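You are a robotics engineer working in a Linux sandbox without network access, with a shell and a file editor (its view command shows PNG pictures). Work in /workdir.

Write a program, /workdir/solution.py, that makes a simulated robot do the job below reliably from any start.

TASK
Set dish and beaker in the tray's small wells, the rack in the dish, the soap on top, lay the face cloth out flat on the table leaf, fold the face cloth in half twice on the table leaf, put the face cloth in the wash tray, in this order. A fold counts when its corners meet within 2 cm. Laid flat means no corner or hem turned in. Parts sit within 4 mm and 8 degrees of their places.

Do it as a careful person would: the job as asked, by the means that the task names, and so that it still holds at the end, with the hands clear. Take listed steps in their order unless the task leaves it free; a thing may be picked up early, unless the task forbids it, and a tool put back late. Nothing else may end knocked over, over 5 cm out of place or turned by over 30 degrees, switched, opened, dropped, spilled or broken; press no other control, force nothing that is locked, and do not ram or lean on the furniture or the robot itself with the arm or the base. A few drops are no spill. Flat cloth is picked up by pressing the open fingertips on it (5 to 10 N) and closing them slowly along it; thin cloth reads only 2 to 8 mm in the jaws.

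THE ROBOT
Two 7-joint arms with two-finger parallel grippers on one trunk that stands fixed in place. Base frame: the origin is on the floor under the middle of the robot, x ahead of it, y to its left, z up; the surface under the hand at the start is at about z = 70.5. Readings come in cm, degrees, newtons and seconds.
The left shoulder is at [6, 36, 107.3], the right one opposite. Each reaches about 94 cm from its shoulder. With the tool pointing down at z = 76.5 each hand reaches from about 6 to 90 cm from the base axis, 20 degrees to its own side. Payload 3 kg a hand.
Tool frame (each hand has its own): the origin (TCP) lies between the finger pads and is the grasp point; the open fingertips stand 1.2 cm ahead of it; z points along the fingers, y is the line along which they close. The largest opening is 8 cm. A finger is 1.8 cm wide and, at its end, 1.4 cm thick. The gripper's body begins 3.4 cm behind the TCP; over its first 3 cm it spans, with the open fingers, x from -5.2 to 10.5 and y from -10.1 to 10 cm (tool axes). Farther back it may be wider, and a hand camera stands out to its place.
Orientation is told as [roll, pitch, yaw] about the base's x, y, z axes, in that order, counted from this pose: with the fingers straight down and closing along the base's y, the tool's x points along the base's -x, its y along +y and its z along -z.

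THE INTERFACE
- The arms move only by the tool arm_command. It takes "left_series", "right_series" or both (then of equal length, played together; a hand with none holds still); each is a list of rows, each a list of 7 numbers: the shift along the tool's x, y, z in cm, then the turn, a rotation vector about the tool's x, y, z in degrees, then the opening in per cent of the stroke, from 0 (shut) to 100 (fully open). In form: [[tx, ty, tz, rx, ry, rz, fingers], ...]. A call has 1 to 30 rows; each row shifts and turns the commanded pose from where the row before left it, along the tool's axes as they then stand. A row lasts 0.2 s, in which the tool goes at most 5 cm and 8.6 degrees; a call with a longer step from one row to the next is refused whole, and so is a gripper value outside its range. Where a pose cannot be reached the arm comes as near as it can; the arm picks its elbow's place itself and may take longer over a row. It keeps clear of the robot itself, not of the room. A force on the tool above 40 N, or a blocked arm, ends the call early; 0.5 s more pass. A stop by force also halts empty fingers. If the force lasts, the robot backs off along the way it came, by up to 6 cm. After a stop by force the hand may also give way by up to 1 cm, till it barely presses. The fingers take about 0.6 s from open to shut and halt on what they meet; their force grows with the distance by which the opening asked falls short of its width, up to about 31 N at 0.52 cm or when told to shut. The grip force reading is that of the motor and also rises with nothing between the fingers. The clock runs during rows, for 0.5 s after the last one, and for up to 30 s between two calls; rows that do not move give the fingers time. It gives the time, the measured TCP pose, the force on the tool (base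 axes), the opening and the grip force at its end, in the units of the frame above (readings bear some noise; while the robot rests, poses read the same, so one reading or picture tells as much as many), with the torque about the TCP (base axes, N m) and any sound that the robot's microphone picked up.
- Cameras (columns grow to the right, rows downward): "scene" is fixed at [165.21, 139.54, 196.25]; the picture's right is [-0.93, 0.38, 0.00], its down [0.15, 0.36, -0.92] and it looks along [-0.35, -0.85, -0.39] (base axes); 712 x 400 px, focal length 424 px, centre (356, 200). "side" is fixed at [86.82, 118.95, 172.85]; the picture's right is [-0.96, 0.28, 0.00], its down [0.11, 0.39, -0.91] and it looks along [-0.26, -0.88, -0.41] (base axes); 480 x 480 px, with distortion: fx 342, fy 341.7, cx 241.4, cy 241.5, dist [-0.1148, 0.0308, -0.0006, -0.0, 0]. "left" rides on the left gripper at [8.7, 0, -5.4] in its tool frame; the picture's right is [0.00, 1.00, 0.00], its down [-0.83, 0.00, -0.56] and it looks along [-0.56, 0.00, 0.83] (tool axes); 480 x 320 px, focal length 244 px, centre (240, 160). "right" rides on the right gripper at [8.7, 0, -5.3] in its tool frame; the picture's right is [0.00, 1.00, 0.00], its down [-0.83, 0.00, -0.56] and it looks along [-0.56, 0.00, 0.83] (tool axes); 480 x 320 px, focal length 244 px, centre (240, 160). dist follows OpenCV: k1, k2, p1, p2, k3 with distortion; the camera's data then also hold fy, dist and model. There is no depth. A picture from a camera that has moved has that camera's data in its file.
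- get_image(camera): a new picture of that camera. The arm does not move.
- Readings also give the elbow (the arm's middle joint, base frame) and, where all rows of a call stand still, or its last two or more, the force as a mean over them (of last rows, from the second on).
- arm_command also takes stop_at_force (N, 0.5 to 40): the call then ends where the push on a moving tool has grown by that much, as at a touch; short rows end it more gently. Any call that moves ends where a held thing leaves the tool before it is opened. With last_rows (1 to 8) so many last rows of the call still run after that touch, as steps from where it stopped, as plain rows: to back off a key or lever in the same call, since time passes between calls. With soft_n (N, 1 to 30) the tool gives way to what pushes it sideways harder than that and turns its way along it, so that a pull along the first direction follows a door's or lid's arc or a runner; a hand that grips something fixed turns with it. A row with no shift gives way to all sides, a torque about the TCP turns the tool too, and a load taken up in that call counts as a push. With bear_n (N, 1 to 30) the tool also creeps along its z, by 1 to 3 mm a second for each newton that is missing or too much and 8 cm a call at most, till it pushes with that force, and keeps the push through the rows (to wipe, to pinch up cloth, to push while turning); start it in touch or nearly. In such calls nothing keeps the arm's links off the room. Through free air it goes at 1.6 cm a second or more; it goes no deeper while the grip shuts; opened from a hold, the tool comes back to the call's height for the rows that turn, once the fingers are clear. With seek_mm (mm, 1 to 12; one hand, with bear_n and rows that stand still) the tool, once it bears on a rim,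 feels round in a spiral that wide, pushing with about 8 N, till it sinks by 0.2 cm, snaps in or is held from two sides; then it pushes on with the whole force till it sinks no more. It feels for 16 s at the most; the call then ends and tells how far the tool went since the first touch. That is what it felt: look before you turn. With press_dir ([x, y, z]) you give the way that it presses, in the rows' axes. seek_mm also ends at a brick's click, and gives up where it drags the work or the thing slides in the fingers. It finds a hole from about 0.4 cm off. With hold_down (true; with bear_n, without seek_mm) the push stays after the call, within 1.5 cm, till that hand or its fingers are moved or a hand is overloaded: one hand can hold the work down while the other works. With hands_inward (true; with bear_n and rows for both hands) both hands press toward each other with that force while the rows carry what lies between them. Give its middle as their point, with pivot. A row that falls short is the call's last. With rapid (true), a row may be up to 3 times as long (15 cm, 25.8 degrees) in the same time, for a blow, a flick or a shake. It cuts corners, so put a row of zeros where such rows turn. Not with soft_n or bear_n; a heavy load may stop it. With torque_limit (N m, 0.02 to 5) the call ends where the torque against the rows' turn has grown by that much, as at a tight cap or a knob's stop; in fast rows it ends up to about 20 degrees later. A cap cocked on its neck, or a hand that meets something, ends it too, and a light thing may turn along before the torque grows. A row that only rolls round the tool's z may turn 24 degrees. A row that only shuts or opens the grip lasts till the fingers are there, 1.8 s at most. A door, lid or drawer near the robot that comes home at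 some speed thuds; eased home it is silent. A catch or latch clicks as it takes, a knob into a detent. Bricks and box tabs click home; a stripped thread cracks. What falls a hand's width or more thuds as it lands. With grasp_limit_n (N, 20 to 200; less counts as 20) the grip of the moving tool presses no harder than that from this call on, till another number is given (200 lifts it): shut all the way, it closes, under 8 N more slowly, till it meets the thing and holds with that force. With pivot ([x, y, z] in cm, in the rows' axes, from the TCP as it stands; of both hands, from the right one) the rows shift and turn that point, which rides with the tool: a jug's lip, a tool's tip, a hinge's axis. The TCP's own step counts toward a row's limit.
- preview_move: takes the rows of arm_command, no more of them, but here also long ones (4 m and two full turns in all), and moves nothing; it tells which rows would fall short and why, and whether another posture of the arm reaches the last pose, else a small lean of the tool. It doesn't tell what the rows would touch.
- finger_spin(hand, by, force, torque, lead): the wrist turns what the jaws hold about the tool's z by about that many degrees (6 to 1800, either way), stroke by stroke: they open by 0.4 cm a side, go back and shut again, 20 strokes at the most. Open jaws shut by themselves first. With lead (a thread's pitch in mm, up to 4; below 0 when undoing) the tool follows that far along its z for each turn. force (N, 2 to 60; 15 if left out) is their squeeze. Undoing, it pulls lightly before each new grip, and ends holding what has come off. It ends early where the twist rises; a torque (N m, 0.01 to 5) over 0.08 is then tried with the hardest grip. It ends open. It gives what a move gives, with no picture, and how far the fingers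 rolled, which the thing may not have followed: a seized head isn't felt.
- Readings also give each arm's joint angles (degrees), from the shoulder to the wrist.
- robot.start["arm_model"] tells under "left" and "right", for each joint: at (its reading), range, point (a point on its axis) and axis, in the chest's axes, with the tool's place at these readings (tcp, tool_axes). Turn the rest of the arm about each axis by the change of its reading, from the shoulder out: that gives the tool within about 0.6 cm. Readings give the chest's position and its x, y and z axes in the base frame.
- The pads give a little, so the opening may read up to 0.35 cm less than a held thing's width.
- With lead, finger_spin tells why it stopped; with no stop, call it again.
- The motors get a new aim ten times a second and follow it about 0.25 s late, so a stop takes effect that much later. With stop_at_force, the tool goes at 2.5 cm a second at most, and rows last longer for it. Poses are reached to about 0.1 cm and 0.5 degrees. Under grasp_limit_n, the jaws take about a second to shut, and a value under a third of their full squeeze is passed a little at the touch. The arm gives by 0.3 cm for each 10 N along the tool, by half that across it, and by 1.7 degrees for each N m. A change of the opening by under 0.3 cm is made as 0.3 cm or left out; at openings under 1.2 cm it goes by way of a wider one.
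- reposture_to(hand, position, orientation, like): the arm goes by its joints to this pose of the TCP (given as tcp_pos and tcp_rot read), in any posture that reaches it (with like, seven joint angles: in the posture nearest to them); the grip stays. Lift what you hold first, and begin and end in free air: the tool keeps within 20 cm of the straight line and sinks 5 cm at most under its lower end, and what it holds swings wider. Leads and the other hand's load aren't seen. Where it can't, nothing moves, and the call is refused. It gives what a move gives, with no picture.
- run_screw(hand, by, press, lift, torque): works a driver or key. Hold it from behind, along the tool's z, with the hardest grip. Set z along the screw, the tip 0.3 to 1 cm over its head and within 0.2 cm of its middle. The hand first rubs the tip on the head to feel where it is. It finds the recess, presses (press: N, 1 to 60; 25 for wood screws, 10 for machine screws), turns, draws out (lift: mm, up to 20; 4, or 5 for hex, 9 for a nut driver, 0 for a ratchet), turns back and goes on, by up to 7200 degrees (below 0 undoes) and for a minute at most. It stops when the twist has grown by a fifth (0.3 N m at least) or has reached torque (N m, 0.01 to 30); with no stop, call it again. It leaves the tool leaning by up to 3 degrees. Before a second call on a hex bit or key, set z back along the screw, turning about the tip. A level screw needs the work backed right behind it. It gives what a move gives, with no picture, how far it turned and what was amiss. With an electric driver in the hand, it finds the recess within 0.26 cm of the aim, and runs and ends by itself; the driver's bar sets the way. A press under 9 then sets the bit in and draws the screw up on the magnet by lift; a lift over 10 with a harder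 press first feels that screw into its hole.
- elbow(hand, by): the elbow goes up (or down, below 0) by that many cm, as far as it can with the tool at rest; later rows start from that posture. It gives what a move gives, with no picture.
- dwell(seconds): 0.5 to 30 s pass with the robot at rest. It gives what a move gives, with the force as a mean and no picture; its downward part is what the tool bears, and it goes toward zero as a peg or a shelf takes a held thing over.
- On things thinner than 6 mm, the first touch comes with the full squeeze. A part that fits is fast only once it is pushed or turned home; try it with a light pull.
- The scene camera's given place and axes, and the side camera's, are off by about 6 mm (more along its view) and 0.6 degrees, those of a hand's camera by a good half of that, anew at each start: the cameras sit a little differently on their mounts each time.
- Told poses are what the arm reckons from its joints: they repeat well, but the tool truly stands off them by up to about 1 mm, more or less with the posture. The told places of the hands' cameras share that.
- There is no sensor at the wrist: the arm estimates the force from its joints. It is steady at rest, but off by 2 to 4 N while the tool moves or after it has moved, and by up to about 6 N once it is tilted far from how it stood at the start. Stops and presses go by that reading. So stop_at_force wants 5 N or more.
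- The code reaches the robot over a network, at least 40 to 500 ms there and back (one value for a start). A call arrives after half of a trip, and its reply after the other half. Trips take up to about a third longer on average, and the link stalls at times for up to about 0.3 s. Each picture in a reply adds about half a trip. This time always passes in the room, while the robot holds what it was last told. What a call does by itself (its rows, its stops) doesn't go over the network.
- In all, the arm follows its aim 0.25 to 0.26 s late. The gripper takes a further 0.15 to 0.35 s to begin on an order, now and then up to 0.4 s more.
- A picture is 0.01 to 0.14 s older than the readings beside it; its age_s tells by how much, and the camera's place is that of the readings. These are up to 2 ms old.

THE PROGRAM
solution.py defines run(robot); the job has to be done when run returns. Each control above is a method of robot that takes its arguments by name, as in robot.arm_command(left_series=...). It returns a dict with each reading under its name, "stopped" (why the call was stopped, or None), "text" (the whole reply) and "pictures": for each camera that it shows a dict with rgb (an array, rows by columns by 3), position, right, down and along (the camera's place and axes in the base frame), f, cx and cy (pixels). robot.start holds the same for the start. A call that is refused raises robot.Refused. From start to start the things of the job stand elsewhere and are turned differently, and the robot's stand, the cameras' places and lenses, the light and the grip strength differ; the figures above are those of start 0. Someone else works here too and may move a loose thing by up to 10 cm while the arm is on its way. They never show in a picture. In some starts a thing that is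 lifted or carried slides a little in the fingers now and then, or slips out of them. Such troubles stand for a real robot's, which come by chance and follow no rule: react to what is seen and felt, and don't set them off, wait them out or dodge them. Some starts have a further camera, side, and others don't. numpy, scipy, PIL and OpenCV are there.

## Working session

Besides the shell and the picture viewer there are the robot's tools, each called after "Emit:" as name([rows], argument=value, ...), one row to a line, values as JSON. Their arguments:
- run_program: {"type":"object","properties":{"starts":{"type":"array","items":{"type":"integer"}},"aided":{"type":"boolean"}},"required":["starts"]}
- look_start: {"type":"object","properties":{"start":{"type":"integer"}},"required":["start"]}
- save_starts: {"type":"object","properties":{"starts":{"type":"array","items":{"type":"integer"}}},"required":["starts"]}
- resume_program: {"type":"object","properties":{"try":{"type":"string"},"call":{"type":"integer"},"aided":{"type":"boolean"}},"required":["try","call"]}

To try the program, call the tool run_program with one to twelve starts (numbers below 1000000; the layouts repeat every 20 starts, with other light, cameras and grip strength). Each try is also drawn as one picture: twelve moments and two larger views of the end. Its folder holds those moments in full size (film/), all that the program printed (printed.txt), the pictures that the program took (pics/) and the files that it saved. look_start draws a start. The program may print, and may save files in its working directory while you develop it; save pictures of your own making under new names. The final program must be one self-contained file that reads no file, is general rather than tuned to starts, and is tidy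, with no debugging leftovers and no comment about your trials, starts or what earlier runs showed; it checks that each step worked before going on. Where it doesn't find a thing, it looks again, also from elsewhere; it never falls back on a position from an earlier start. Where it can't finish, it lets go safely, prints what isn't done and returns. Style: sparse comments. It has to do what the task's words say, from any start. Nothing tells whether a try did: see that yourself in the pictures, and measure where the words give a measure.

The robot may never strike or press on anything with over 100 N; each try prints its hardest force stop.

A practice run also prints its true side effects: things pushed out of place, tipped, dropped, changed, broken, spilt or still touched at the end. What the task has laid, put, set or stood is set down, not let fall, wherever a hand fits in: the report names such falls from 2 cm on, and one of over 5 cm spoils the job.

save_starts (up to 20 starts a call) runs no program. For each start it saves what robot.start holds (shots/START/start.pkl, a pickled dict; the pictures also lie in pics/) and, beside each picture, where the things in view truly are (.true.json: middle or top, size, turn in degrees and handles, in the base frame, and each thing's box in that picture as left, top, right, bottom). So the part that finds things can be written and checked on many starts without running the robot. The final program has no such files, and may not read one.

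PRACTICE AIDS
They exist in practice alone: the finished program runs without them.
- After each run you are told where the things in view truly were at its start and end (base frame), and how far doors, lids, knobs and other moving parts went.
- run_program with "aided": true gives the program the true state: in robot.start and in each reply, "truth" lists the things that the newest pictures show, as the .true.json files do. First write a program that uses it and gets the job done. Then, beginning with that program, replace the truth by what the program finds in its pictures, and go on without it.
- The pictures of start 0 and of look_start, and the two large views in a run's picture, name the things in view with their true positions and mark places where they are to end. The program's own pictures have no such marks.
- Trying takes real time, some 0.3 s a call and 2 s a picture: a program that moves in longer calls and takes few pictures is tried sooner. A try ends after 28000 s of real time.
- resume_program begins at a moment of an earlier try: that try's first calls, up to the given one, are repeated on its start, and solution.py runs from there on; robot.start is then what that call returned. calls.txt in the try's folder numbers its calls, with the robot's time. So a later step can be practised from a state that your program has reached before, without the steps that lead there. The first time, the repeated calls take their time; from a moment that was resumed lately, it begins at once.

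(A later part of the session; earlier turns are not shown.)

```bash
cd /workdir && cat src/40_cloth.py
```

```text
# ---------------------------------------------------------------- the face cloth: seeing it

CLOTH_SIDE = 29.7
LAYER = 0.4

# A point of the cloth's outline: `along` is its place on the way round, `flaw` grows
# the less it looks like one of the cloth's own corners lying flat.
Corner = namedtuple("Corner", "tip outward angle along flaw")


def line_through(points):
    middle = points.mean(axis=0)
    way = np.linalg.svd(points - middle)[2][0]
    return middle, way * np.sign(way @ (points[-1] - points[0]) or 1)


def meeting(first, second):
    """Where two lines, each a point and a direction, cross."""
    normal = across(second[1])
    return first[0] + first[1] * ((second[0] - first[0]) @ normal) / (first[1] @ normal or 1e-9)


class Patch:
    """The cloth's outline at height z, as far as the views agree on it."""

    SPACING = 0.25

    def __init__(self, views, low, high, z):
        self.grid = grid = Grid(low, high, 0.15)
        green, seen = grid.merge(views, z, lambda v: v.colour("green"))
        green = cv2.GaussianBlur((green * (seen > 0.5)).astype(np.float32), (0, 0), 1)
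        solid = (green > np.where(seen > 1.5, 0.62, 0.5)).astype(np.uint8)
        contours = cv2.findContours(solid, cv2.RETR_EXTERNAL, cv2.CHAIN_APPROX_NONE)[0]
        contour = max(contours, key=cv2.contourArea, default=np.zeros((1, 1, 2), np.int32))
        self.mask = cv2.fillPoly(np.zeros_like(solid), [contour], 1) > 0
        self.area = self.mask.sum() * grid.step ** 2
        self.middle = grid.xy[self.mask].mean(axis=0)
        self.whole = bool((seen[ndimage.binary_dilation(self.mask, iterations=4)] > 0.5).all())
        first, last = (grid.merge([view], z, lambda v: v.colour("green"))[0] for view in (views[0], views[-1]))
        self.parallax = abs(first - last) * (seen > 1.9)
        light = np.log(grid.merge(views, z, lambda v: v.smooth[..., 1])[0] + 0.02).astype(np.float32)
        self.shading = cv2.GaussianBlur(light, (0, 0), 1.5)
        self.inner = ndimage.binary_erosion(self.mask, iterations=5)
        self.rucked = self.shadow_area(views, z)

        points = ndimage.gaussian_filter1d(grid.low + grid.step * contour[:, 0, ::-1], 1.5, axis=0, mode="wrap")
        if (across(points.T).T * np.roll(points, -1, axis=0)).sum() < 0:
            points = points[::-1]
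        closed = np.vstack([points, points[:1]])
        way = np.r_[0, np.cumsum(np.linalg.norm(np.diff(closed, axis=0), axis=1))]
        self.length = way[-1]
        self.along = np.arange(0, self.length + 1e-6, self.SPACING)
        self.points = np.c_[np.interp(self.along, way, closed[:, 0]), np.interp(self.along, way, closed[:, 1])]
        back, ahead = self.points - self.point(self.along - 1.25), self.point(self.along + 1.25) - self.points
        self.bend = np.degrees(np.arctan2((across(back.T).T * ahead).sum(axis=1), (back * ahead).sum(axis=1)))

    def shadow_area(self, views, z):
        """The area, well inside the outline, where the light changes as it does at a ruck or a hem."""
        steep = False
        for view in views:
            light, seen = self.grid.merge([view], z, lambda v: v.smooth[..., 1])
            slope = ndimage.gaussian_gradient_magnitude(np.log(light + 0.02), 1.5) / self.grid.step
            steep |= (slope > 0.33) & (ndimage.minimum_filter(seen, 11) > 0.99)
        return (steep & ndimage.binary_erosion(self.mask, iterations=13)).sum() * self.grid.step ** 2

    def point(self, along):
        return self.points[np.round(np.asarray(along) / self.SPACING).astype(int) % len(self.points)]

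    def features(self, along):
        """The outline near a place, read as two straight sides that meet."""
        spot = self.point(along)
        sides = [self.point(along + sign * np.linspace(0.8, 3.8, 13)) for sign in (-1, 1)]
        lines = [line_through(side) for side in sides]
        angle = (heading(lines[0][1]) - heading(lines[1][1])) % 360
        tip = meeting(*lines) if 35 < angle < 135 else spot
        wavy = max(abs((side - middle) @ across(way)).max() for side, (middle, way) in zip(sides, lines))
        radius = np.linalg.norm(self.grid.xy - spot, axis=2)
        raised = self.parallax[radius < 3.5].sum() * self.grid.step ** 2 / 7
        shades = self.shading[self.inner & (radius < 4.5)]
        return (tip if dist(tip, spot) < 0.9 else spot, -direction(heading(lines[1][1]) + angle / 2), angle,
                dist(tip, spot), wavy, raised, shades.std() if len(shades) > 20 else 0.3)

    def corner_at(self, along):
        tip, outward, angle, blunt, wavy, raised, uneven = self.features(along)
        flaw = (min(max(abs(angle - 88) - 8, 0) / 15, 2.5) + 2 * min(max(blunt - 0.6, 0), 0.7)
                + 4 * max(wavy - 0.12, 0) + 2 * max(raised - 0.2, 0) + 6 * max(uneven - 0.06, 0))
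        return Corner(tip, outward, angle, along, flaw)

    def corners(self):
        bend = ndimage.gaussian_filter1d(self.bend, 1, mode="wrap")
        peaks = (bend == ndimage.maximum_filter1d(bend, 15, mode="wrap")) & (bend > 35)
        return [self.corner_at(along) for along in self.along[peaks]]

    def kinks(self, first, second):
        """The length of the shorter way round between two corners, and its sharpest bend."""
        span = wrap(second.along - first.along, self.length)
        inside = abs(wrap(self.along - first.along - span / 2, self.length)) < abs(span) / 2 - 2.5
        return abs(span), abs(self.bend[inside]).max(initial=0)

    def quad(self):
        """The corners of the four-sided figure that fits the outline, and the worst misfit.

        They run near left, near right, far right, far left.
        """
        box = cv2.boxPoints(cv2.minAreaRect(self.points.astype(np.float32))).astype(float)
        box = np.array(sorted(box, key=lambda p: (heading(p - box.mean(axis=0)) - 90) % 360))
        for _ in range(2):
            lines = []
            for start, end in zip(box, np.roll(box, -1, axis=0)):
                way, length = unit(end - start), dist(start, end)
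                place, depth = (self.points - start) @ way, (self.points - start) @ across(way)
                near = (abs(place - length / 2) < length / 2 - 1.2) & (depth < 3)
                lines.append(line_through(self.points[near]) if near.sum() > 5 else (start, way))
            box = np.array([meeting(lines[k - 1], lines[k]) for k in range(4)])
        rim = np.linspace(box, np.roll(box, -1, axis=0), 40).reshape(-1, 1, 2)
        gaps = np.linalg.norm(rim - self.points, axis=2)
        return box, max(gaps.min(axis=1).max(), gaps.min(axis=0).max())


def side_lengths(quad):
    """Of the near, right, far and left sides."""
    return np.linalg.norm(np.roll(quad, -1, axis=0) - quad, axis=1)


# ---------------------------------------------------------------- the face cloth: handling it

# How far in from the edge a pinch is made, how wide it starts, and through how many layers.
Pinch = namedtuple("Pinch", "inset opening layers")
CORNER_PINCH = Pinch(2.2, 3.8, 1)
END_PINCH = Pinch(3.0, 5.0, 2)
SPINE_PINCH = Pinch(3.9, 6.5, 4)
TOUCH = TABLE + TIP + 0.3
# The stages of the work, and the sides of the outline in the first three.
FLAT, HALVED, QUARTERED, STOWED = range(4)
SIDES = ((CLOTH_SIDE, CLOTH_SIDE), (30.0, 14.6), (15.0, 14.8))
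TAUT_WIDTH = 25.5
# The hands' way as they lay the cloth: along the sweep from the leaf's middle, and height.
# The level stretch drags the lower hem a little, so that it trails instead of tucking under.
HANGING = (-20.0, 32.0)
SWEEP = ((-18.5, 26.0), (-10.5, 25.2), (-2.3, 19.5), (6.3, 10.3), (10.7, 5.0), (13.4, 2.3))


def facing(outward):
    """Tool axes that close across this direction, with the camera on its side."""
    return tool_axes(heading(outward) + 180)


def corner_grip(hand, corner):
    """The tool pose that pinches up a ridge along a corner's diagonal."""
    axes = facing(corner.outward)
    return leant(hand, at(corner.tip - CORNER_PINCH.inset * corner.outward, TOUCH), axes, axes[:, 1])


def arm_gap(positions):
    """Least distance, seen from above, between one hand and the other hand's arm."""
    return min(np.linalg.norm(np.linspace(shoulder(hand)[:2], positions[hand], 30)
                              - positions[OTHER[hand]], axis=1).min() for hand in HANDS)


def arch(start, end, height):
    """Points of a half wave from one point over to another."""
    angles = np.linspace(0, np.pi, 11)[1:]
    shares = (1 - np.cos(angles)) / 4 + angles / (2 * np.pi)
    return start + np.outer(shares, end - start) + np.outer(height * np.sin(angles), UP)


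class Cloth:
    """Spreads, folds and stows the face cloth."""

    def __init__(self, arms, tray):
        self.arms, self.tray = arms, tray
        self.home = tray.foot[:2] + (1.0, -35.0)
        self.well = tray.point([*LARGE_WELL, 0])[:2]
        self.middle = self.home + (-6, 4)

    # ---- looking

    def views_of(self, spot, distance):
        """Pictures of a spot from both sides."""
        arms, target = self.arms, at(spot + (0.5, 0), TABLE)
        arms.opening.update(left=STROKE, right=STROKE)
        poses = {hand: vantage(hand, target, distance, 0, NADIR_PITCH, -SIDE[hand] * 26) for hand in HANDS}
        arms.reach(poses)
        return [arms.look(hand) for hand in HANDS]

    def overview(self, layers=1):
        """Find the whole cloth, first where it was last seen."""
        for spot in (self.middle, self.home, self.home - (0, 30), self.home + (0, 20)):
            for _ in range(2):
                patch = Patch(self.views_of(spot, 42), spot - 40, spot + 40, TABLE + 0.3 + (layers - 1) * LAYER / 2)
                if patch.area < 60:
                    break
                if patch.whole and dist(patch.middle, spot) < 12:
                    self.middle = patch.middle
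                    return patch
                spot = patch.middle
        raise Failed("the face cloth was not found")

    def close_up(self, hand, spot, layers=1):
        return Patch([self.arms.look(hand)], spot - 12, spot + 12, TABLE + 0.3 + (layers - 1) * LAYER / 2)

    def stage(self, patch):
        """How far the work on the cloth has come; None if it lies in no neat shape."""
        quad, misfit = patch.quad()
        if misfit > 1.3 or patch.rucked > 4:
            return None
        stage = next((k for k, sides in enumerate(SIDES) if abs(side_lengths(quad) - sides * 2).max() < 1.3), None)
        if stage == QUARTERED and abs(quad - self.well).max() < 10:
            return STOWED
        on_leaf = abs(quad[:, 0] - self.home[0]).max() < 18 and quad[:, 1].max() < self.home[1] + 17
        return stage if on_leaf or stage == QUARTERED else None

    # ---- gripping

    def hover(self, grips, pinch):
        self.arms.opening.update({hand: pinch.opening for hand in grips})
        goals = {hand: parked(hand) for hand in HANDS}
        goals.update({hand: (position + 8 * UP, axes) for hand, (position, axes) in grips.items()})
        return self.arms.reach(goals)

    def pinch(self, grips, pinch, inward):
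        """Press the open fingertips on the cloth and close them along it; whether all hands hold it.

        The hands give way inward as they close, so that the rest of the cloth stays where it is.
        """
        arms, rise = self.arms, (pinch.layers - 1) * LAYER + 0.6
        arms.move({hand: [(position + (rise + 2.5) * UP, axes), (position + rise * UP, axes)]
                   for hand, (position, axes) in grips.items()}, speed=1.5)
        arms.grip({hand: pinch.opening for hand in grips}, rows=4, bear_n=7)
        stroke = (pinch.opening - 0.5 * pinch.layers) / 2
        arms.grip({hand: 1.0 + 0.4 * pinch.layers for hand in grips}, rows=6, bear_n=7, drift={
            hand: at(inward[hand], 0) * abs(axes[:2, 1] @ inward[hand]) * stroke for hand, (_, axes) in grips.items()})
        for _ in range(3):
            if arms.grip({hand: 0 for hand in grips}, rows=3, bear_n=7):
                break
        if all(arms.gap(hand) > 0.38 * pinch.layers - 0.12 for hand in grips):
            return True
        self.let_go(grips, pinch)
        return False

    def take_corners(self, corners, inward, grip=corner_grip):
        """Pinch a corner with each of the hands named, after a close look at it."""
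        if not self.hover({hand: grip(hand, corner) for hand, corner in corners.items()}, CORNER_PINCH):
            return False
        grips = {}
        for hand, corner in corners.items():
            patch = self.close_up(hand, corner.tip)
            if patch.area < 10:
                return False
            nearest = patch.corner_at(patch.along[np.linalg.norm(patch.points - corner.tip, axis=1).argmin()])
            seen = min(patch.corners() + [nearest], key=lambda c: dist(c.tip, corner.tip) + 1.5 * (c is nearest))
            if dist(seen.tip, corner.tip) > 2 or seen.outward @ corner.outward < 0.7:
                return False
            grips[hand] = grip(hand, seen)
        return self.pinch(grips, CORNER_PINCH, inward)

    def let_go(self, hands, pinch):
        self.arms.grip({hand: pinch.opening - 0.8 for hand in hands}, rows=1)
        self.arms.shift({hand: 7 * UP for hand in hands}, speed=2)

    def carry(self, paths, pinch, speed=2.2, settle=0):
        """Move the pinched cloth. If that ends early, set down what is still held."""
        arms = self.arms
        if arms.move(paths, speed=speed, settle=settle) and all(arms.gap(hand) > 0.15 for hand in paths):
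            return True
        goals = {}
        for hand in paths:
            position, axes = arms.pose(hand)
            if arms.gap(hand) > 0.15:
                spot = self.on_leaf(position[:2]) if position[2] > TABLE + 10 else position
                goals[hand] = [(at(spot, min(position[2], TOUCH + 3)), axes)]
        if goals:
            arms.move(goals, speed=2.2)
        self.let_go(paths, pinch)
        return False

    def on_leaf(self, spot):
        return np.clip(spot, self.home - (9, 25), self.home + (9, 12))

    # ---- spreading

    def grip_cost(self, hand, corner):
        position, axes = corner_grip(hand, corner)
        brink = abs(position[0] - self.home[0]) - 16.5
        crowding = max(position[1] - self.home[1] - 20.5, 13.5 - dist(position, self.tray.point([*SEATS[BEAKER].spot, 0])))
        return corner.flaw + 3 * sum(max(excess, 0) for excess in (strain(hand, position, axes), brink, crowding))

    def best_pair(self, patch):
        """The two points of the outline, by hand, that most likely are the ends of one hem."""
        corners = patch.corners()
        corners += [patch.corner_at(along) for along in np.arange(0, patch.length, 2.0)
                    if all(abs(wrap(along - corner.along, patch.length)) > 3.5 for corner in corners)]
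        corners = [corner for corner in corners if corner.angle < 200]
        costs = {hand: [self.grip_cost(hand, corner) for corner in corners] for hand in HANDS}
        options = []
        for (left, left_cost), (right, right_cost) in product(*(zip(corners, costs[hand]) for hand in HANDS)):
            room = arm_gap({"left": left.tip - 2 * left.outward, "right": right.tip - 2 * right.outward})
            if room > 17:
                span, kink = patch.kinks(left, right)
                cost = min(max(abs(span - CLOTH_SIDE) - 1.5, 0) / 3, 3) + min(max(kink - 20, 0) / 25, 1.5)
                options.append((cost + left_cost + right_cost + max(21 - room, 0) / 3, {"left": left, "right": right}))
        return min(options, key=lambda option: option[0], default=(np.inf, None))

    def pull(self, patch):
        """Draw the likeliest corner out from the heap."""
        corners = patch.corners() or [patch.corner_at(0)]
        hand, corner = min(product(HANDS, corners), key=lambda choice:
                           self.grip_cost(*choice) + dist(shoulder(choice[0]), choice[1].tip) / 200)
        if not self.take_corners({hand: corner}, {hand: -corner.outward}):
            return
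        position, axes = self.arms.pose(hand)
        spots = [self.home + offset for offset in product(range(-11, 12), range(-22, 14))]
        goal = min(spots, key=lambda spot: dist(spot, position) + 3 * max(strain(hand, at(spot, TOUCH), axes), 0)
                   + 3 * max(dist(position, patch.middle) + 8 - dist(spot, patch.middle), 0))
        path = [position + 3 * UP, at(goal, TOUCH + 3.5), at(goal, TOUCH + 1)]
        if self.carry({hand: [(point, axes) for point in path]}, CORNER_PINCH):
            self.let_go([hand], CORNER_PINCH)
        self.middle = patch.middle + (goal - position[:2]) / 2

    def lay(self, patch, corners):
        """Lift the cloth by two points, draw it taut between them and sweep it down on the leaf."""
        arms = self.arms
        if not self.take_corners(corners, {hand: unit(corners[OTHER[hand]].tip - corners[hand].tip) for hand in HANDS}):
            return
        left, right = (arms.pose(hand)[0][:2] for hand in HANDS)
        sweep = 1 if across(left - right) @ (patch.middle - right) > 0 else -1

        def poses(hand, stations):
            early = max(width - 27, 0) / 4
            return [leant(hand, at(self.home + (sweep * (way - early * (way + 20) / 17), 13 - width * (hand == "right")),
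                                   TABLE + height), facing((sweep, SIDE[hand]))) for way, height in stations]

        def tension():
            return (arms.force("right")[1] - arms.force("left")[1]) / 2

        width = min(dist(left, right), TAUT_WIDTH - 1.5)
        lifted = {hand: [(at(arms.pose(hand)[0], TABLE + 20), arms.pose(hand)[1])] + poses(hand, [HANGING])
                  for hand in HANDS}
        if not self.carry(lifted, CORNER_PINCH, speed=3, settle=3):
            return
        slack = min(tension(), 1.5)
        while tension() - slack < 2.2 and width < 37:
            width += 1.0 if width < 27 else 2.0
            if not self.carry({hand: poses(hand, [HANGING]) for hand in HANDS}, CORNER_PINCH, speed=1, settle=2):
                return
        if self.carry({hand: poses(hand, SWEEP) for hand in HANDS}, CORNER_PINCH):
            self.let_go(HANDS, CORNER_PINCH)
        self.middle = self.home

    def spread(self):
        pulls = 0
        for _ in range(14):
            patch = self.overview()
            if self.stage(patch) == FLAT:
                return patch
            cost, corners = self.best_pair(patch)
            if corners is not None and (cost < (1.5, 3.0, np.inf)[min(pulls, 2)] or patch.area > 600):
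                self.lay(patch, corners)
                pulls = 0
            else:
                self.pull(patch)
                pulls += 1
        raise Failed("the face cloth could not be laid flat")

    # ---- folding

    def fold_once(self, patch):
        """Bring the far corners over to the near ones."""
        arms = self.arms
        quad = patch.quad()[0]
        ahead, left = unit(quad[2] + quad[3] - quad[0] - quad[1]), unit(quad[0] + quad[3] - quad[1] - quad[2])
        far = {hand: Corner(tip, unit(ahead + SIDE[hand] * left), 90, 0, 0) for hand, tip in zip(HANDS, quad[:1:-1])}

        def hem_grip(hand, corner):
            return at(corner.tip - 1.7 * ahead - 1.6 * SIDE[hand] * left, TOUCH), facing(SIDE[hand] * left)

        if not self.take_corners(far, {hand: -ahead for hand in HANDS}, hem_grip):
            return False
        held = {hand: arms.pose(hand) for hand in HANDS}
        aside = (quad[:2].mean(axis=0) - (held["left"][0] + held["right"][0])[:2] / 2) @ left - 0.4
        paths = {}
        for (hand, (position, axes)), near in zip(held.items(), quad):
            end = position[:2] + ((near - position[:2]) @ ahead + 4.4) * ahead + aside * left
            paths[hand] = [(point, axes) for point in arch(position, at(end, TOUCH + 2.6), 10.5)]
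        if not self.carry(paths, CORNER_PINCH):
            return False
        self.let_go(HANDS, CORNER_PINCH)
        self.middle = quad.mean(axis=0) - 6 * ahead
        return True

    def take_side(self, hand, quad, pinch):
        """Pinch the middle of the left side, after a close look at it."""
        middle, outward = (quad[0] + quad[3]) / 2, across(unit(quad[3] + quad[2] - quad[0] - quad[1]))
        axes = facing(across(outward))
        if not self.hover({hand: (at(middle - pinch.inset * outward, TOUCH + 2), axes)}, pinch):
            return False
        patch = self.close_up(hand, middle, pinch.layers)
        offsets = patch.points - middle
        beyond = (offsets @ outward)[(abs(offsets @ across(outward)) < 2.5) & (abs(offsets @ outward) < 3)]
        if len(beyond) < 8 or abs(np.median(beyond)) > 1.5:
            return False
        return self.pinch({hand: (at(middle + (np.median(beyond) - pinch.inset) * outward, TOUCH), axes)}, pinch,
                          {hand: -outward})

    def fold_again(self, patch):
        """Bring the left end over to the right one."""
        quad = patch.quad()[0]
        if not self.take_side("right", quad, END_PINCH):
            return False
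        position, axes = self.arms.pose("right")
        left = unit(quad[0] + quad[3] - quad[1] - quad[2])
        end = at((quad[1] + quad[2]) / 2 + 6.1 * left + 0.3 * across(left), TOUCH + 3.6)
        # The hand rolls over with the flap, which would else stay curled back behind the fingers.
        path = [(point, turn(at(across(left), 0), -35 * min((k + 1) / 8, 1)) @ axes)
                for k, point in enumerate(arch(position, end, 10))]
        if not self.carry({"right": path}, END_PINCH):
            return False
        self.let_go(["right"], END_PINCH)
        self.middle = quad.mean(axis=0) - 6 * left
        return True

    def stow(self, patch):
        """Take the folded cloth by its spine and slide it over the rim into the large well."""
        if not self.take_side("left", patch.quad()[0], SPINE_PINCH):
            return False
        position, axes = self.arms.pose("left")
        well, square = self.well, tool_axes(self.tray.yaw)
        path = [(at(position[:2] + (0, 2.5), TABLE + 5.5), axes), (at(position[:2] + (0, 7), TABLE + 7), axes)]
        path += [(at(well + (0, y), z), square) for y, z in ((-14, TABLE + 7), (-2, TABLE + 7), (2.5, TABLE + 6), (3.7, TABLE + 3.8))]
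        if not self.carry({"left": path}, SPINE_PINCH, speed=2):
            return False
        self.let_go(["left"], SPINE_PINCH)
        self.middle = well
        return True

    def put_away(self):
        """Spread, fold and stow the cloth; where a step goes wrong, begin again."""
        for _ in range(3):
            patch, self.reached = self.spread(), FLAT
            for _ in range(8):
                (self.fold_once, self.fold_again, self.stow)[self.reached](patch)
                patch = self.overview(2 if self.reached == FLAT else 4)
                if self.stage(patch) not in (self.reached, self.reached + 1):
                    break
                self.reached = self.stage(patch)
                if self.reached == STOWED:
                    return
        raise Failed("the face cloth could not be folded and stowed")
```

```bash
cd /workdir && cat src/00_head.py src/20_motion.py
```

```text
"""Set up the wash tray: seat the small parts, then spread, fold and stow the face cloth.

Lengths are in cm and angles in degrees, in the robot's base frame.
"""
from collections import namedtuple
from contextlib import suppress
from copy import copy
from itertools import product

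import cv2
import numpy as np
from scipy import ndimage
from scipy.optimize import least_squares
from scipy.spatial.transform import Rotation

TABLE = 70.5
HANDS = ("left", "right")
SIDE = {"left": 1.0, "right": -1.0}
OTHER = {"left": "right", "right": "left"}
UP = np.array([0.0, 0.0, 1.0])

STROKE = 8.0
TIP = 1.25
CAMERA_AT = np.array([8.7, 0.0, -5.35])
CAMERA_ALONG = np.array([-0.562, 0.0, 0.827])
CAMERA_DOWN = np.array([-0.827, 0.0, -0.562])
NADIR_PITCH = 34.0

Shape = namedtuple("Shape", "name colour length width height corner bevel glossy")
TRAY = Shape("tray", "tan", 29.0, 21.0, 2.0, 1.1, 0.1, False)
DISH = Shape("dish", "blue", 9.0, 5.8, 2.4, 0.5, 0.1, True)
BEAKER = Shape("beaker", "blue", 5.4, 5.4, 8.0, 2.7, 0.05, True)
RACK = Shape("rack", "brown", 7.8, 4.6, 1.6, 0.15, 0.08, False)
SOAP = Shape("soap", "yellow", 6.8, 4.2, 2.2, 0.5, 0.4, False)
OBLONG_WELL = Shape("oblong well", "hole", 9.2, 6.0, 1.4, 0.1, 0.0, True)
ROUND_WELL = Shape("round well", "hole", 5.6, 5.6, 1.4, 2.8, 0.0, True)

# Hue (angle of log B/G against log R/G), its tolerance, and the least saturation.
COLOURS = {
    "blue": (143, 32, 0.22),
    "green": (-147, 30, 0.2),
    "yellow": (-74, 11, 0.2),
    "tan": (-61, 13, 0.28),
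    "brown": (-37, 17, 0.24),
}


class Failed(Exception):
    """A step that could not be completed."""


def unit(v):
    v = np.asarray(v, float)
    return v / max(np.linalg.norm(v), 1e-9)


def dist(a, b):
    return float(np.linalg.norm(np.asarray(a)[:2] - np.asarray(b)[:2]))


def heading(v):
    return float(np.degrees(np.arctan2(v[1], v[0])))


def direction(angle):
    return np.array([np.cos(np.radians(angle)), np.sin(np.radians(angle))])


def across(v):
    return np.array([-v[1], v[0]])


def wrap(angle, period=360.0):
    return (angle + period / 2) % period - period / 2


def at(xy, z):
    return np.array([xy[0], xy[1], z], float)


def turn(axis, angle):
    return Rotation.from_rotvec(unit(axis) * np.radians(angle)).as_matrix()


def tool_axes(yaw=0.0, pitch=0.0, roll=0.0):
    angles = Rotation.from_euler("xyz", [roll, pitch, yaw], degrees=True)
    return angles.as_matrix() @ np.diag([-1.0, 1.0, -1.0])


class Pose:
    """Where a rigid thing is: the middle of its underside, and its axes."""

    def __init__(self, foot, axes):
        self.foot = np.array(foot, float)
        self.axes = turn(UP, axes) if np.isscalar(axes) else axes

    @property
    def yaw(self):
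        return heading(self.axes[:, 0])

    @property
    def tilt(self):
        return float(np.degrees(np.arccos(np.clip(self.axes[2, 2], -1, 1))))

    def point(self, local):
        return self.foot + np.asarray(local, float) @ self.axes.T

    def nudged(self, delta):
        spin = Rotation.from_rotvec(np.radians(delta[3:])).as_matrix()
        return Pose(self.point(delta[:3]), self.axes @ spin)


# ---------------------------------------------------------------- arms

SHORTEST, LONGEST = 23.3, 69.0


def shoulder(hand):
    return np.array([6.0, 36.0 * SIDE[hand], 107.3])


def twist(hand, position, axes):
    """The tool's yaw, unwrapped to the side on which the wrist joint can get there."""
    middle = heading(position - shoulder(hand)) - 45 * SIDE[hand]
    return middle + wrap(heading(axes[:, 1]) - 90 - middle)


def stretch(hand, position, axes):
    """The distance from the shoulder to the wrist."""
    z = axes[:, 2]
    back = shoulder(hand) - position + 20.7 * z
    return np.linalg.norm(back - 8.8 * unit(back - (back @ z) * z))


def strain(hand, position, axes):
    """Below 0 where the arm reaches the pose with room to spare; grows with the shortfall."""
    roll = twist(hand, position, axes) - heading(position - shoulder(hand)) + 45 * SIDE[hand]
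    return max(stretch(hand, position, axes) - LONGEST, (abs(roll) - 148) / 3)


def leant(hand, position, axes, hinge=None, longest=LONGEST):
    """The pose, leant as little as keeps the arm from being cramped or overstretched."""
    outward = at(across(position[:2] - shoulder(hand)[:2]), 0)
    hinge = outward if hinge is None else hinge * np.sign(hinge @ outward)
    cramped = stretch(hand, position, axes) < SHORTEST
    for lean in range(26):
        leaning = turn(hinge, lean if cramped else -lean) @ axes
        if SHORTEST <= stretch(hand, position, leaning) <= longest:
            break
    return position, leaning


def blend(hand, start, end, share):
    """A pose part of the way between two, turning the way round that the wrist allows."""
    yaws = [twist(hand, *pose) for pose in (start, end)]
    first, last = (turn(UP, -yaw) @ pose[1] for yaw, pose in zip(yaws, (start, end)))
    swing = Rotation.from_matrix(last @ first.T).as_rotvec()
    lean = Rotation.from_rotvec(share * swing).as_matrix()
    axes = turn(UP, yaws[0] + share * (yaws[1] - yaws[0])) @ lean @ first
    return start[0] + share * (end[0] - start[0]), axes


def angle_between(first, second):
    return float(np.degrees(Rotation.from_matrix(first.T @ second).magnitude()))


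def vantage(hand, target, distance, yaw, pitch, roll=0.0):
    """The tool pose that shows a point from as steeply above as the arm's reach allows."""
    poses = []
    for lean in np.arange(pitch, -30, -7):
        axes = tool_axes(yaw, lean, roll)
        camera = target - distance * (axes @ (CAMERA_ALONG - 0.12 * CAMERA_DOWN))
        poses.append((camera - axes @ CAMERA_AT, axes))
    return min(poses, key=lambda pose: max(strain(hand, *pose), 0))


def parked(hand):
    return np.array([40.0, 52.0 * SIDE[hand], 100.0]), tool_axes()


class Arms:
    """Moves, grips and pictures in base coordinates."""

    def __init__(self, robot):
        self.robot = robot
        self.state = dict(robot.start)
        self.opening = {hand: self.gap(hand) for hand in HANDS}
        self.cameras = {hand: Camera() for hand in HANDS}
        self.easy = {hand: list(self.state[hand + "_joint angles"]) for hand in HANDS}

    def pose(self, hand):
        roll, pitch, yaw = self.state[hand + "_tcp_rot"]
        return np.array(self.state[hand + "_tcp_pos"], float), tool_axes(yaw, pitch, roll)

    def gap(self, hand):
        return self.state[hand + "_finger_gap"]

    def force(self, hand):
        return np.array(self.state[hand + "_force"], float)

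    def look(self, hand):
        picture = self.robot.get_image(camera=hand)["pictures"][hand]
        return View(picture, self.cameras[hand], self.gap(hand))

    def send(self, rows, **options):
        """Play rows; False if something ended them early."""
        for first in range(0, len(next(iter(rows.values()))), 30):
            series = {hand + "_series": r[first:first + 30] for hand, r in rows.items()}
            try:
                self.state.update(self.robot.arm_command(**series, **options))
            except self.robot.Refused as refusal:
                raise Failed(f"a move was refused: {refusal}")
            if self.state["stopped"]:
                return False
        return True

    def percent(self, hand):
        return float(np.clip(100 * self.opening[hand] / STROKE, 0, 100))

    def move(self, paths, speed=4.5, ease=1.0, settle=0, **options):
        """Take hands along equally long lists of poses, at `speed` cm a row.

        Returns whether they all arrived.
        """
        paths = {hand: [self.pose(hand)] + list(path) for hand, path in paths.items()}
        for hand, path in paths.items():
            paths[hand] = path[:1] + [leant(hand, *blend(hand, a, b, share), longest=np.inf)
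                                      for a, b in zip(path, path[1:]) for share in np.arange(1, 11) / 10]
        legs = 1e-4
        for hand, path in paths.items():
            legs = np.maximum(legs, [
                max(np.linalg.norm(b[0] - a[0]) / speed,
                    angle_between(a[1], blend(hand, a, b, 0.1)[1]) / 0.75)
                for a, b in zip(path, path[1:])])
        knots = np.r_[0, np.cumsum(legs)]
        count = int(np.ceil(knots[-1] + ease))
        pace = np.minimum(1, np.minimum(np.arange(1, count + 1), np.arange(count, 0, -1)) / (ease + 1))
        while knots[-1] > pace.sum():
            pace = np.insert(pace, len(pace) // 2, min(1, pace.max() + 1 / (ease + 1)))
        places = np.interp(np.cumsum(pace) / pace.sum() * knots[-1], knots, np.arange(len(knots)))
        rows = {}
        for hand, path in paths.items():
            rows[hand], (position, axes) = [], path[0]
            for place in np.r_[places, [places[-1]] * settle]:
                leg = min(int(place), len(path) - 2)
                goal, goal_axes = blend(hand, path[leg], path[leg + 1], place - leg)
                spin = Rotation.from_matrix(axes.T @ goal_axes).as_rotvec(degrees=True)
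                rows[hand].append([*map(float, (goal - position) @ axes), *map(float, spin),
                                   self.percent(hand)])
                position, axes = goal, goal_axes
        return self.send(rows, **options) and all(
            np.linalg.norm(self.pose(hand)[0] - path[-1][0]) < 1.2
            and angle_between(self.pose(hand)[1], path[-1][1]) < 4 for hand, path in paths.items())

    def grip(self, openings, rows=3, drift=None, **options):
        """Bring the fingers to these openings (cm) evenly over so many rows, while the hands drift."""
        series = {hand: [] for hand in openings}
        for hand, opening in openings.items():
            step = (drift[hand] @ self.pose(hand)[1] / rows).tolist() if drift else [0.0] * 3
            for self.opening[hand] in np.linspace(self.gap(hand), opening, rows + 1)[1:]:
                series[hand].append(step + [0.0] * 3 + [self.percent(hand)])
        return self.send(series, **options)

    def shift(self, shifts, **options):
        return self.move({hand: [(self.pose(hand)[0] + by, self.pose(hand)[1])]
                          for hand, by in shifts.items()}, **options)

    def travel(self, goals, height=TABLE + 13, **options):
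        """Go to poses with empty hands, keeping above `height` on the way."""
        paths = {}
        for hand, (goal, goal_axes) in goals.items():
            position, axes = self.pose(hand)
            paths[hand] = [(at(position, max(position[2], height)), axes),
                           (at(goal, max(goal[2], height)), goal_axes), (goal, goal_axes)]
        return self.move(paths, **options)

    def reach(self, goals):
        """Travel; where the arms get in a tangle, unwind them and try once more."""
        if self.travel(goals):
            return True
        for hand in sorted(HANDS, key=lambda hand: -SIDE[hand] * self.pose(hand)[0][1]):
            position, axes = self.pose(hand)
            self.move({hand: [(at((max(position[0], 42), position[1]), max(position[2], TABLE + 28)), axes)]})
            if self.pose(hand)[0][2] > TABLE + 22:
                with suppress(self.robot.Refused):
                    self.state.update(self.robot.reposture_to(
                        hand=hand, position=parked(hand)[0].tolist(), orientation=[0, 0, 0], like=self.easy[hand]))
        return self.travel(goals)

    def go(self, hand, goal):
        """Send one empty hand to a pose while the other one makes room."""
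        goals = {hand: goal}
        if dist(self.pose(OTHER[hand])[0], parked(OTHER[hand])[0]) > 2:
            goals[OTHER[hand]] = parked(OTHER[hand])
        return self.reach(goals)

    def inspect(self, hand, target, distance, yaw=0.0, pitch=NADIR_PITCH):
        self.opening[hand] = STROKE
        self.go(hand, vantage(hand, target, distance, yaw, pitch))
        return self.look(hand)

    def lower(self, hand, z, speed=0.3):
        """Go straight down to a height or to a touch; returns how far it fell short.

        The force reading is noisy, so a touch counts only if it is felt twice.
        """
        position, axes = self.pose(hand)
        short = np.inf
        for limit in (6, 7, 8, 9):
            self.move({hand: [(at(position, z), axes)]}, speed=speed, ease=0, stop_at_force=limit)
            before, short = short, self.pose(hand)[0][2] - z
            if short < 0.2 or before - short < 0.25:
                break
        return short
```

```bash
cd /workdir && cat src/30_parts.py
```

```text
# ---------------------------------------------------------------- the small parts

# A seat's spot in the tray, its floor and rim over the table, and the thing that forms it.
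Seat = namedtuple("Seat", "spot floor rim socket")
SEATS = {
    DISH: Seat((10.4, 4.04), 0.6, 2.0, OBLONG_WELL),
    BEAKER: Seat((10.4, -5.7), 0.6, 2.0, ROUND_WELL),
    RACK: Seat((10.4, 4.04), 1.8, 3.0, DISH),
    SOAP: Seat((10.4, 4.04), 3.4, 3.4, DISH),
}
# Height of the TCP over a part's underside when it is gripped.
GRIP_HEIGHT = {DISH: 2.15, BEAKER: 5.7, RACK: 1.7, SOAP: 1.55}
WELL_FLOOR = TABLE + 0.6
LARGE_WELL = (-4.0, 0.0)
LEVELS = (TABLE, WELL_FLOOR + 0.3, TABLE + 2.0, TABLE + 3.2)
BODY_HEIGHT = 3.4


def box_distance(points, low, high):
    """Distance of points from a box in the plane; below 0 inside it."""
    beyond = np.maximum(np.array(low) - points[..., :2], points[..., :2] - np.array(high))
    return np.linalg.norm(np.maximum(beyond, 0), axis=-1) + np.minimum(beyond.max(axis=-1), 0)


def route(start, goal, toll):
    """The cheapest smooth way between two points of the plane, given a toll for each spot."""
    count = max(2, int(dist(start, goal) / 1.5))
    aside = np.arange(-20, 20.1, 0.5)
    spots = np.linspace(start, goal, count + 1)[:, None] + aside[:, None] * across(unit(goal - start))
    steps = np.hypot(dist(start, goal) / count, aside[:, None] - aside)
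    steps[steps > 4.5] = 1e6
    cost, choices = np.where(aside == 0, 0, 1e6), []
    for tolls in toll(spots[1:]):
        options = cost + steps * (1 + tolls[:, None])
        choices.append(options.argmin(axis=1))
        cost = options.min(axis=1)
    lanes = [len(aside) // 2]
    for choice in reversed(choices):
        lanes.insert(0, choice[lanes[0]])
    way = spots[np.arange(count + 1), lanes]
    way[1:-1] = (way[:-2] + 2 * way[1:-1] + way[2:]) / 4
    return way


class Parts:
    """Finds the tray and the small parts, and puts each part in its seat."""

    def __init__(self, arms):
        self.arms = arms
        self.poses = {}
        self.seated = []
        self.cloth = np.zeros((0, 2))

    @property
    def tray(self):
        return self.poses[TRAY]

    def seat_pose(self, shape, height=None):
        seat = SEATS[shape]
        return Pose(self.tray.point([*seat.spot, seat.floor if height is None else height]),
                    self.tray.yaw - 90)

    # ---- finding

    def find_tray(self):
        """Find the tray, and calibrate the left camera on it."""
        arms = self.arms
        for spot in ((57, 18), (52, 32), (62, 0), (50, -15)):
            views = [arms.inspect("left", at(spot, TABLE), 49)]
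            tray = detect(views, TRAY, np.subtract(spot, 22), np.add(spot, 26), within=3)
            if tray is None:
                continue
            views += [arms.inspect("left", tray.foot + (ahead, 0, 0), distance, yaw, pitch)
                      for ahead, distance, yaw, pitch in ((4, 30, 0, 20), (0, 30, -90, 20), (2, 34, -170, 5))]
            tray = fit([(view, TRAY) for view in views], {TRAY: Pose(tray.foot, wrap(tray.yaw, 180))},
                       mounts=[arms.cameras["left"].mount], reaches=(10, 5, 3, 2))[TRAY]
            if support(views, TRAY, tray)[0] > 0.6:
                self.poses[TRAY] = tray
                return
        raise Failed("the tray was not found")

    def survey(self):
        """Find the parts, and calibrate the right camera on them."""
        arms = self.arms
        self.find_tray()
        middle = self.tray.foot + (6, -28, 0)
        views = [arms.inspect("left", middle, 32, -90, 13), arms.inspect("left", middle, 40)]
        for shape in SEATS:
            pose = detect(views, shape, middle - (20, 32, 0), middle + (16, 20, 0))
            if pose is not None:
                self.poses[shape] = pose
        grid = Grid(middle - (35, 35, 0), middle + (15, 30, 0), 1.0)
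        green, seen = grid.merge(views, TABLE + 2, lambda v: v.colour("green"))
        self.cloth = grid.xy[ndimage.binary_erosion((green > 0.4) & (seen > 0.5), iterations=2)]
        found = {shape: pose for shape, pose in self.poses.items() if shape is not TRAY}
        if len(found) > 1:
            middle = at(np.mean([pose.foot for pose in found.values()], axis=0), TABLE)
            views += [arms.inspect("right", middle, 36), arms.inspect("right", middle, 30, 90, 13)]
            self.poses.update(fit(list(product(views, found)), found,
                                  mounts=[arms.cameras["right"].mount], reaches=(9, 5, 3, 2)))

    def find(self, shape):
        """Look for a part, first where it was last seen, then along the leaf."""
        spots = [(self.poses.pop(shape).foot, 28)] if shape in self.poses else []
        spots += [(self.tray.foot + (4, y, 0), 38) for y in (-22, 0, -46, -70)]
        taken = [self.poses[other].foot for other in self.seated if other.colour == shape.colour]
        for spot, distance in spots:
            hand = "left" if spot[1] > -8 else "right"
            views = [self.arms.inspect(hand, at(spot, TABLE), distance, yaw, pitch)
                     for yaw, pitch in ((0, NADIR_PITCH), (-70 * SIDE[hand], 13))]
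            pose = detect(views, shape, spot - 0.55 * distance, spot + 0.55 * distance, LEVELS, taken=taken)
            if pose is not None:
                self.poses[shape] = self.settled(views, shape, pose)
                return
        raise Failed(f"the {shape.name} was not found")

    def settled(self, views, shape, pose):
        """The pose put level on a known floor, if it is near enough to one."""
        floor = min((TABLE, WELL_FLOOR, TABLE + TRAY.height), key=lambda z: abs(z - pose.foot[2]))
        if box_distance((pose.foot - self.tray.foot) @ self.tray.axes, (-14.5, -10.5), (14.5, 10.5)) > 0:
            floor = TABLE
        if pose.tilt > 12 or abs(floor - pose.foot[2]) > 0.5:
            return pose
        return fit([(view, shape) for view in views], {shape: Pose(at(pose.foot, floor), pose.yaw)})[shape]

    # ---- gripping

    def clearance(self, shape, position, axes):
        """Least distance between the other things and the gripper, opened for this part."""
        least = 20.0
        for other, pose in self.poses.items():
            plan = outline(other)[0]
            points = (pose.point(np.c_[plan, np.full(len(plan), other.height)]) - position) @ axes
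            rise = -points[:, 2].min()
            if other is shape or rise < -TIP:
                continue
            span = shape.width / 2 + 2.2 + max(rise, 0)
            low, high = ((-5.2, -10.1), (10.5, 10.1)) if rise > BODY_HEIGHT - 0.4 else ((-1, -span), (1, span))
            least = min(least, box_distance(points, low, high).min())
        return least

    def grasp(self, hand, shape, pose):
        """The best tool pose for gripping a part, how far it is out of reach, and its clearance."""
        position = pose.point([0, 0, GRIP_HEIGHT[shape]])
        options = []
        for yaw in range(0, 360, 15) if shape is BEAKER else (0, 180):
            axes = pose.axes @ tool_axes(yaw)
            reach = max(strain(hand, position + rise * UP, axes) for rise in (0, 8))
            room = self.clearance(shape, position, axes)
            detour = abs(twist(hand, position, axes) + 90 * SIDE[hand]) / 100
            cost = 20 * max(reach, 0) + 10 * max(0.3 - room, 0) - min(room, 2) + detour
            options.append((cost, (position, axes), reach, room))
        return min(options, key=lambda option: option[0])[1:]

    def holds(self, hand, shape):
        return abs(self.arms.gap(hand) - shape.width + 0.1) < 0.45

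    def pick(self, hand, shape):
        """Grip a part where it lies. False if it isn't there or isn't held."""
        arms, pose = self.arms, self.poses[shape]
        position, axes = self.grasp(hand, shape, pose)[0]
        arms.opening[hand] = STROKE
        over = shape.height - GRIP_HEIGHT[shape]
        arms.go(hand, (position - (over + 7) * axes[:, 2], axes))
        for _ in range(2):
            view = arms.look(hand)
            pose = fit([(view, shape)], {shape: pose}, reaches=(12, 6, 3))[shape]
            if support([view], shape, pose, 3)[0] < 0.45:
                return False
            self.poses[shape] = pose
            position = pose.point([0, 0, GRIP_HEIGHT[shape]])
            if shape is not BEAKER:
                axes = pose.axes @ tool_axes(0 if axes[:, 1] @ pose.axes[:, 1] > 0 else 180)
            arms.opening[hand] = shape.width + 1.2
            if not arms.move({hand: [(position - (over + 3) * axes[:, 2], axes)]}, speed=2):
                return False
        if any(arms.move({hand: [(position, axes)]}, speed=0.5, ease=0, stop_at_force=limit)
               or arms.pose(hand)[0][2] < position[2] + 0.35 for limit in (7, 8)):
            arms.grip({hand: 0}, rows=4)
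            if self.holds(hand, shape):
                return True
        self.release(hand, shape)
        return False

    def release(self, hand, shape):
        arms = self.arms
        arms.grip({hand: shape.width + 1.0})
        position, axes = arms.pose(hand)
        arms.move({hand: [(position + 3.5 * UP, axes)]}, speed=1.5)
        arms.opening[hand] = STROKE
        arms.shift({hand: (shape.height - GRIP_HEIGHT[shape] + 4) * UP})

    def in_hand(self, hand, shape, below):
        """The pose of a part held level, `below` the TCP."""
        position, axes = self.arms.pose(hand)
        return Pose(position - below * UP, heading(axes[:, 1]) - 90)

    def carry(self, hand, shape, goal):
        """Take a held part low over the table, round the beaker and the cloth, to above a pose."""
        arms = self.arms
        position, axes = arms.pose(hand)
        height = max(goal.foot[2] + 1 + GRIP_HEIGHT[shape], TABLE + 3.1 + GRIP_HEIGHT[shape],
                     WELL_FLOOR + BEAKER.height + 0.7 - BODY_HEIGHT, position[2] + 1.5)

        def toll(spots):
            cost = np.maximum(abs(spots[..., 0] - self.tray.foot[0] - 1) - 12, 0)
            if shape is not BEAKER and BEAKER in self.poses:
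                cost += 3 * np.maximum(11 - np.linalg.norm(spots - self.poses[BEAKER].foot[:2], axis=-1), 0)
            if len(self.cloth):
                gap = np.linalg.norm(spots[..., None, :] - self.cloth[::3], axis=-1).min(axis=-1)
                cost += 0.5 * np.maximum(5 - gap, 0)
            return cost

        way = route(position[:2], goal.foot[:2], toll)
        start, end = (at(position, height), axes), (at(goal.foot, height), tool_axes(goal.yaw))
        shares = np.clip(np.linspace(0, 1.3, len(way)), 0, 1)
        path = [(at(xy, height), blend(hand, start, end, share)[1]) for xy, share in zip(way, shares)]
        for leg, speed in (([start], 1.5), (path, 3.0)):
            arrived = arms.move({hand: leg}, speed=speed)
            if not (arrived and self.holds(hand, shape)):
                self.put_down(hand, shape)
                return False
            self.poses[shape] = self.in_hand(hand, shape, GRIP_HEIGHT[shape])
        return True

    def put_down(self, hand, shape):
        """Set down what is still held, wherever the hand is, and let go."""
        here = self.in_hand(hand, shape, GRIP_HEIGHT[shape])
        if self.holds(hand, shape):
            self.arms.lower(hand, TABLE + GRIP_HEIGHT[shape] - 0.1)
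        else:
            here.foot = (2 * here.foot + self.poses[shape].foot) / 3
        self.poses[shape] = here
        self.release(hand, shape)

    # ---- placing

    def free_spot(self, hand, shape):
        """A pose on the leaf where a part can wait, with room for the left hand to take it."""
        options = []
        for x, y, yaw in product(range(-6, 14, 2), range(-56, -16, 2), (-90, -45, 0, 45)):
            pose = Pose(self.tray.foot + (x, y, 0), float(yaw))
            position, axes = pose.point([0, 0, GRIP_HEIGHT[shape]]), tool_axes(yaw)
            reach = max(strain(h, position + 8 * UP, axes) for h in {hand, "left"})
            gaps = [dist(pose.foot, p.foot) - 5 for other, p in self.poses.items() if other is not shape]
            gaps += [np.linalg.norm(self.cloth - pose.foot[:2], axis=1).min(initial=20) - 2]
            cost = 5 * max(reach + 2, 0) + 2 * max(6 - min(gaps), 0) + abs(yaw) / 90
            options.append((cost + dist(pose.foot, self.poses[shape].foot) / 20, pose, position, axes))
        options.sort(key=lambda option: option[0])
        return min(options[:40], key=lambda option:
                   option[0] + 10 * max(1 - self.clearance(shape, *option[2:]), 0))[1]

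    def shift_part(self, hand, shape, goal):
        """Move a part to a waiting place."""
        if self.pick(hand, shape) and self.carry(hand, shape, goal):
            self.arms.lower(hand, goal.foot[2] + GRIP_HEIGHT[shape] - 0.05, speed=0.4)
            self.release(hand, shape)
            self.poses[shape] = goal
        else:
            self.find(shape)

    def socket(self, view, shape):
        """The well or dish that takes a part, as seen; None if the tray is no longer there."""
        tray = fit([(view, TRAY)], {TRAY: self.tray}, spread=(0.1, 0.1, 1, 1, 1, 0.03), reaches=(9, 5, 3))[TRAY]
        if support([view], TRAY, tray, 2.5)[0] < 0.4:
            return None
        self.poses[TRAY] = tray
        socket, expected = SEATS[shape].socket, self.seat_pose(shape, WELL_FLOOR - TABLE)
        seen = fit([(view, socket)], {socket: expected},
                   spread=(0.1, 0.1, 1, 1, 1, 0.3), reaches=(8, 4, 3))[socket]
        tray.foot += seen.foot - expected.foot
        return seen

    def misfit(self, shape, below):
        """From one picture: the held part's depth under the TCP, and its shift and turn to its seat."""
        view = self.arms.look("left")
        look = shape._replace(colour="cool", glossy=False) if shape.glossy else shape
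        guess = self.in_hand("left", shape, below)
        for slack in (0.3, 0.02):
            held = fit([(view, look)], {look: guess}, free=(0, 1, 2, 5),
                       spread=(1, 0.03, slack, 1, 1, 0.5), reaches=(22, 10, 5, 3))[look]
            if abs(held.foot[2] - guess.foot[2]) > 0.2:
                break
        seat = self.socket(view.without(shape, held), shape)
        if seat is None:
            return None
        return (below + guess.foot[2] - held.foot[2], at(seat.foot - held.foot, 0),
                0 if shape is BEAKER else wrap(seat.yaw - held.yaw, 180))

    def insert(self, shape):
        """Line the held part up by sight and lower it into its seat. False if it won't go in."""
        arms, seat, below = self.arms, SEATS[shape], GRIP_HEIGHT[shape]
        rim = TABLE + seat.rim
        for _ in range(6):
            position, axes = arms.pose("left")
            arms.move({"left": [(at(position, rim + below + 1), axes)]}, speed=1, settle=1)
            misfit = self.misfit(shape, below) if self.holds("left", shape) else None
            if misfit is None:
                return False
            below, shift, spin = misfit
            position, axes = arms.pose("left")
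            arms.move({"left": [(position + shift, turn(UP, spin) @ axes)]}, speed=1, ease=0)
            if np.linalg.norm(shift) > 0.4:
                continue
            end = max(TABLE + seat.floor + below - 0.05, rim + TIP + 0.05)
            if arms.lower("left", end, speed=0.25) < (0.8 if shape is SOAP else 0.5 * (rim + below - end)):
                return True
        return False

    def sits(self, shape):
        """Whether the part is seen in its seat, from where the left hand stands."""
        view, seat = self.arms.look("left"), self.seat_pose(shape)
        # Only the top of the rack shows over the dish's rim.
        sunk = 1.2 if shape is RACK else 0.0
        look = shape._replace(height=shape.height - sunk)
        pose = fit([(view, look)], {look: Pose(seat.foot + sunk * UP, seat.axes)}, reaches=(9, 5, 3))[look]
        self.poses[shape] = Pose(pose.foot - sunk * UP, pose.axes)
        if shape is SOAP:
            seat = self.socket(view.without(shape, pose), shape) or seat
        square = shape is BEAKER or abs(wrap(pose.yaw - seat.yaw, 180)) < 5
        near = dist(pose.foot, seat.foot) < (0.3 if shape is SOAP else 0.4)
        return support([view], look, pose, 2)[0] > 0.5 and near and square

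    def seat(self, shape):
        if shape not in self.poses:
            self.find(shape)
        for _ in range(10):
            _, reach, room = self.grasp("left", shape, self.poses[shape])
            if reach > 0 and self.grasp("right", shape, self.poses[shape])[1] < reach:
                self.shift_part("right", shape, self.free_spot("right", shape))
            elif room < 0.3 and self.beaker_in_way(shape):
                self.shift_part("left", BEAKER, Pose(self.tray.point([-5, 1, WELL_FLOOR - TABLE]), -90.0))
            elif not (self.pick("left", shape)
                      and self.carry("left", shape, self.seat_pose(shape, SEATS[shape].rim))):
                self.find(shape)
            elif self.insert(shape):
                self.release("left", shape)
                if self.sits(shape):
                    self.seated.append(shape)
                    return
                self.find(shape)
            else:
                if self.holds("left", shape):
                    self.carry("left", shape, Pose(self.tray.point([*LARGE_WELL, 2]), -90.0))
                self.put_down("left", shape)
                self.find_tray()
                self.find(shape)
        raise Failed(f"the {shape.name} could not be seated")

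    def beaker_in_way(self, shape):
        return (shape is DISH and BEAKER in self.poses and self.poses[BEAKER].foot[2] < TABLE + 0.3
                and dist(self.poses[BEAKER].foot, self.poses[DISH].foot) < 18)
```

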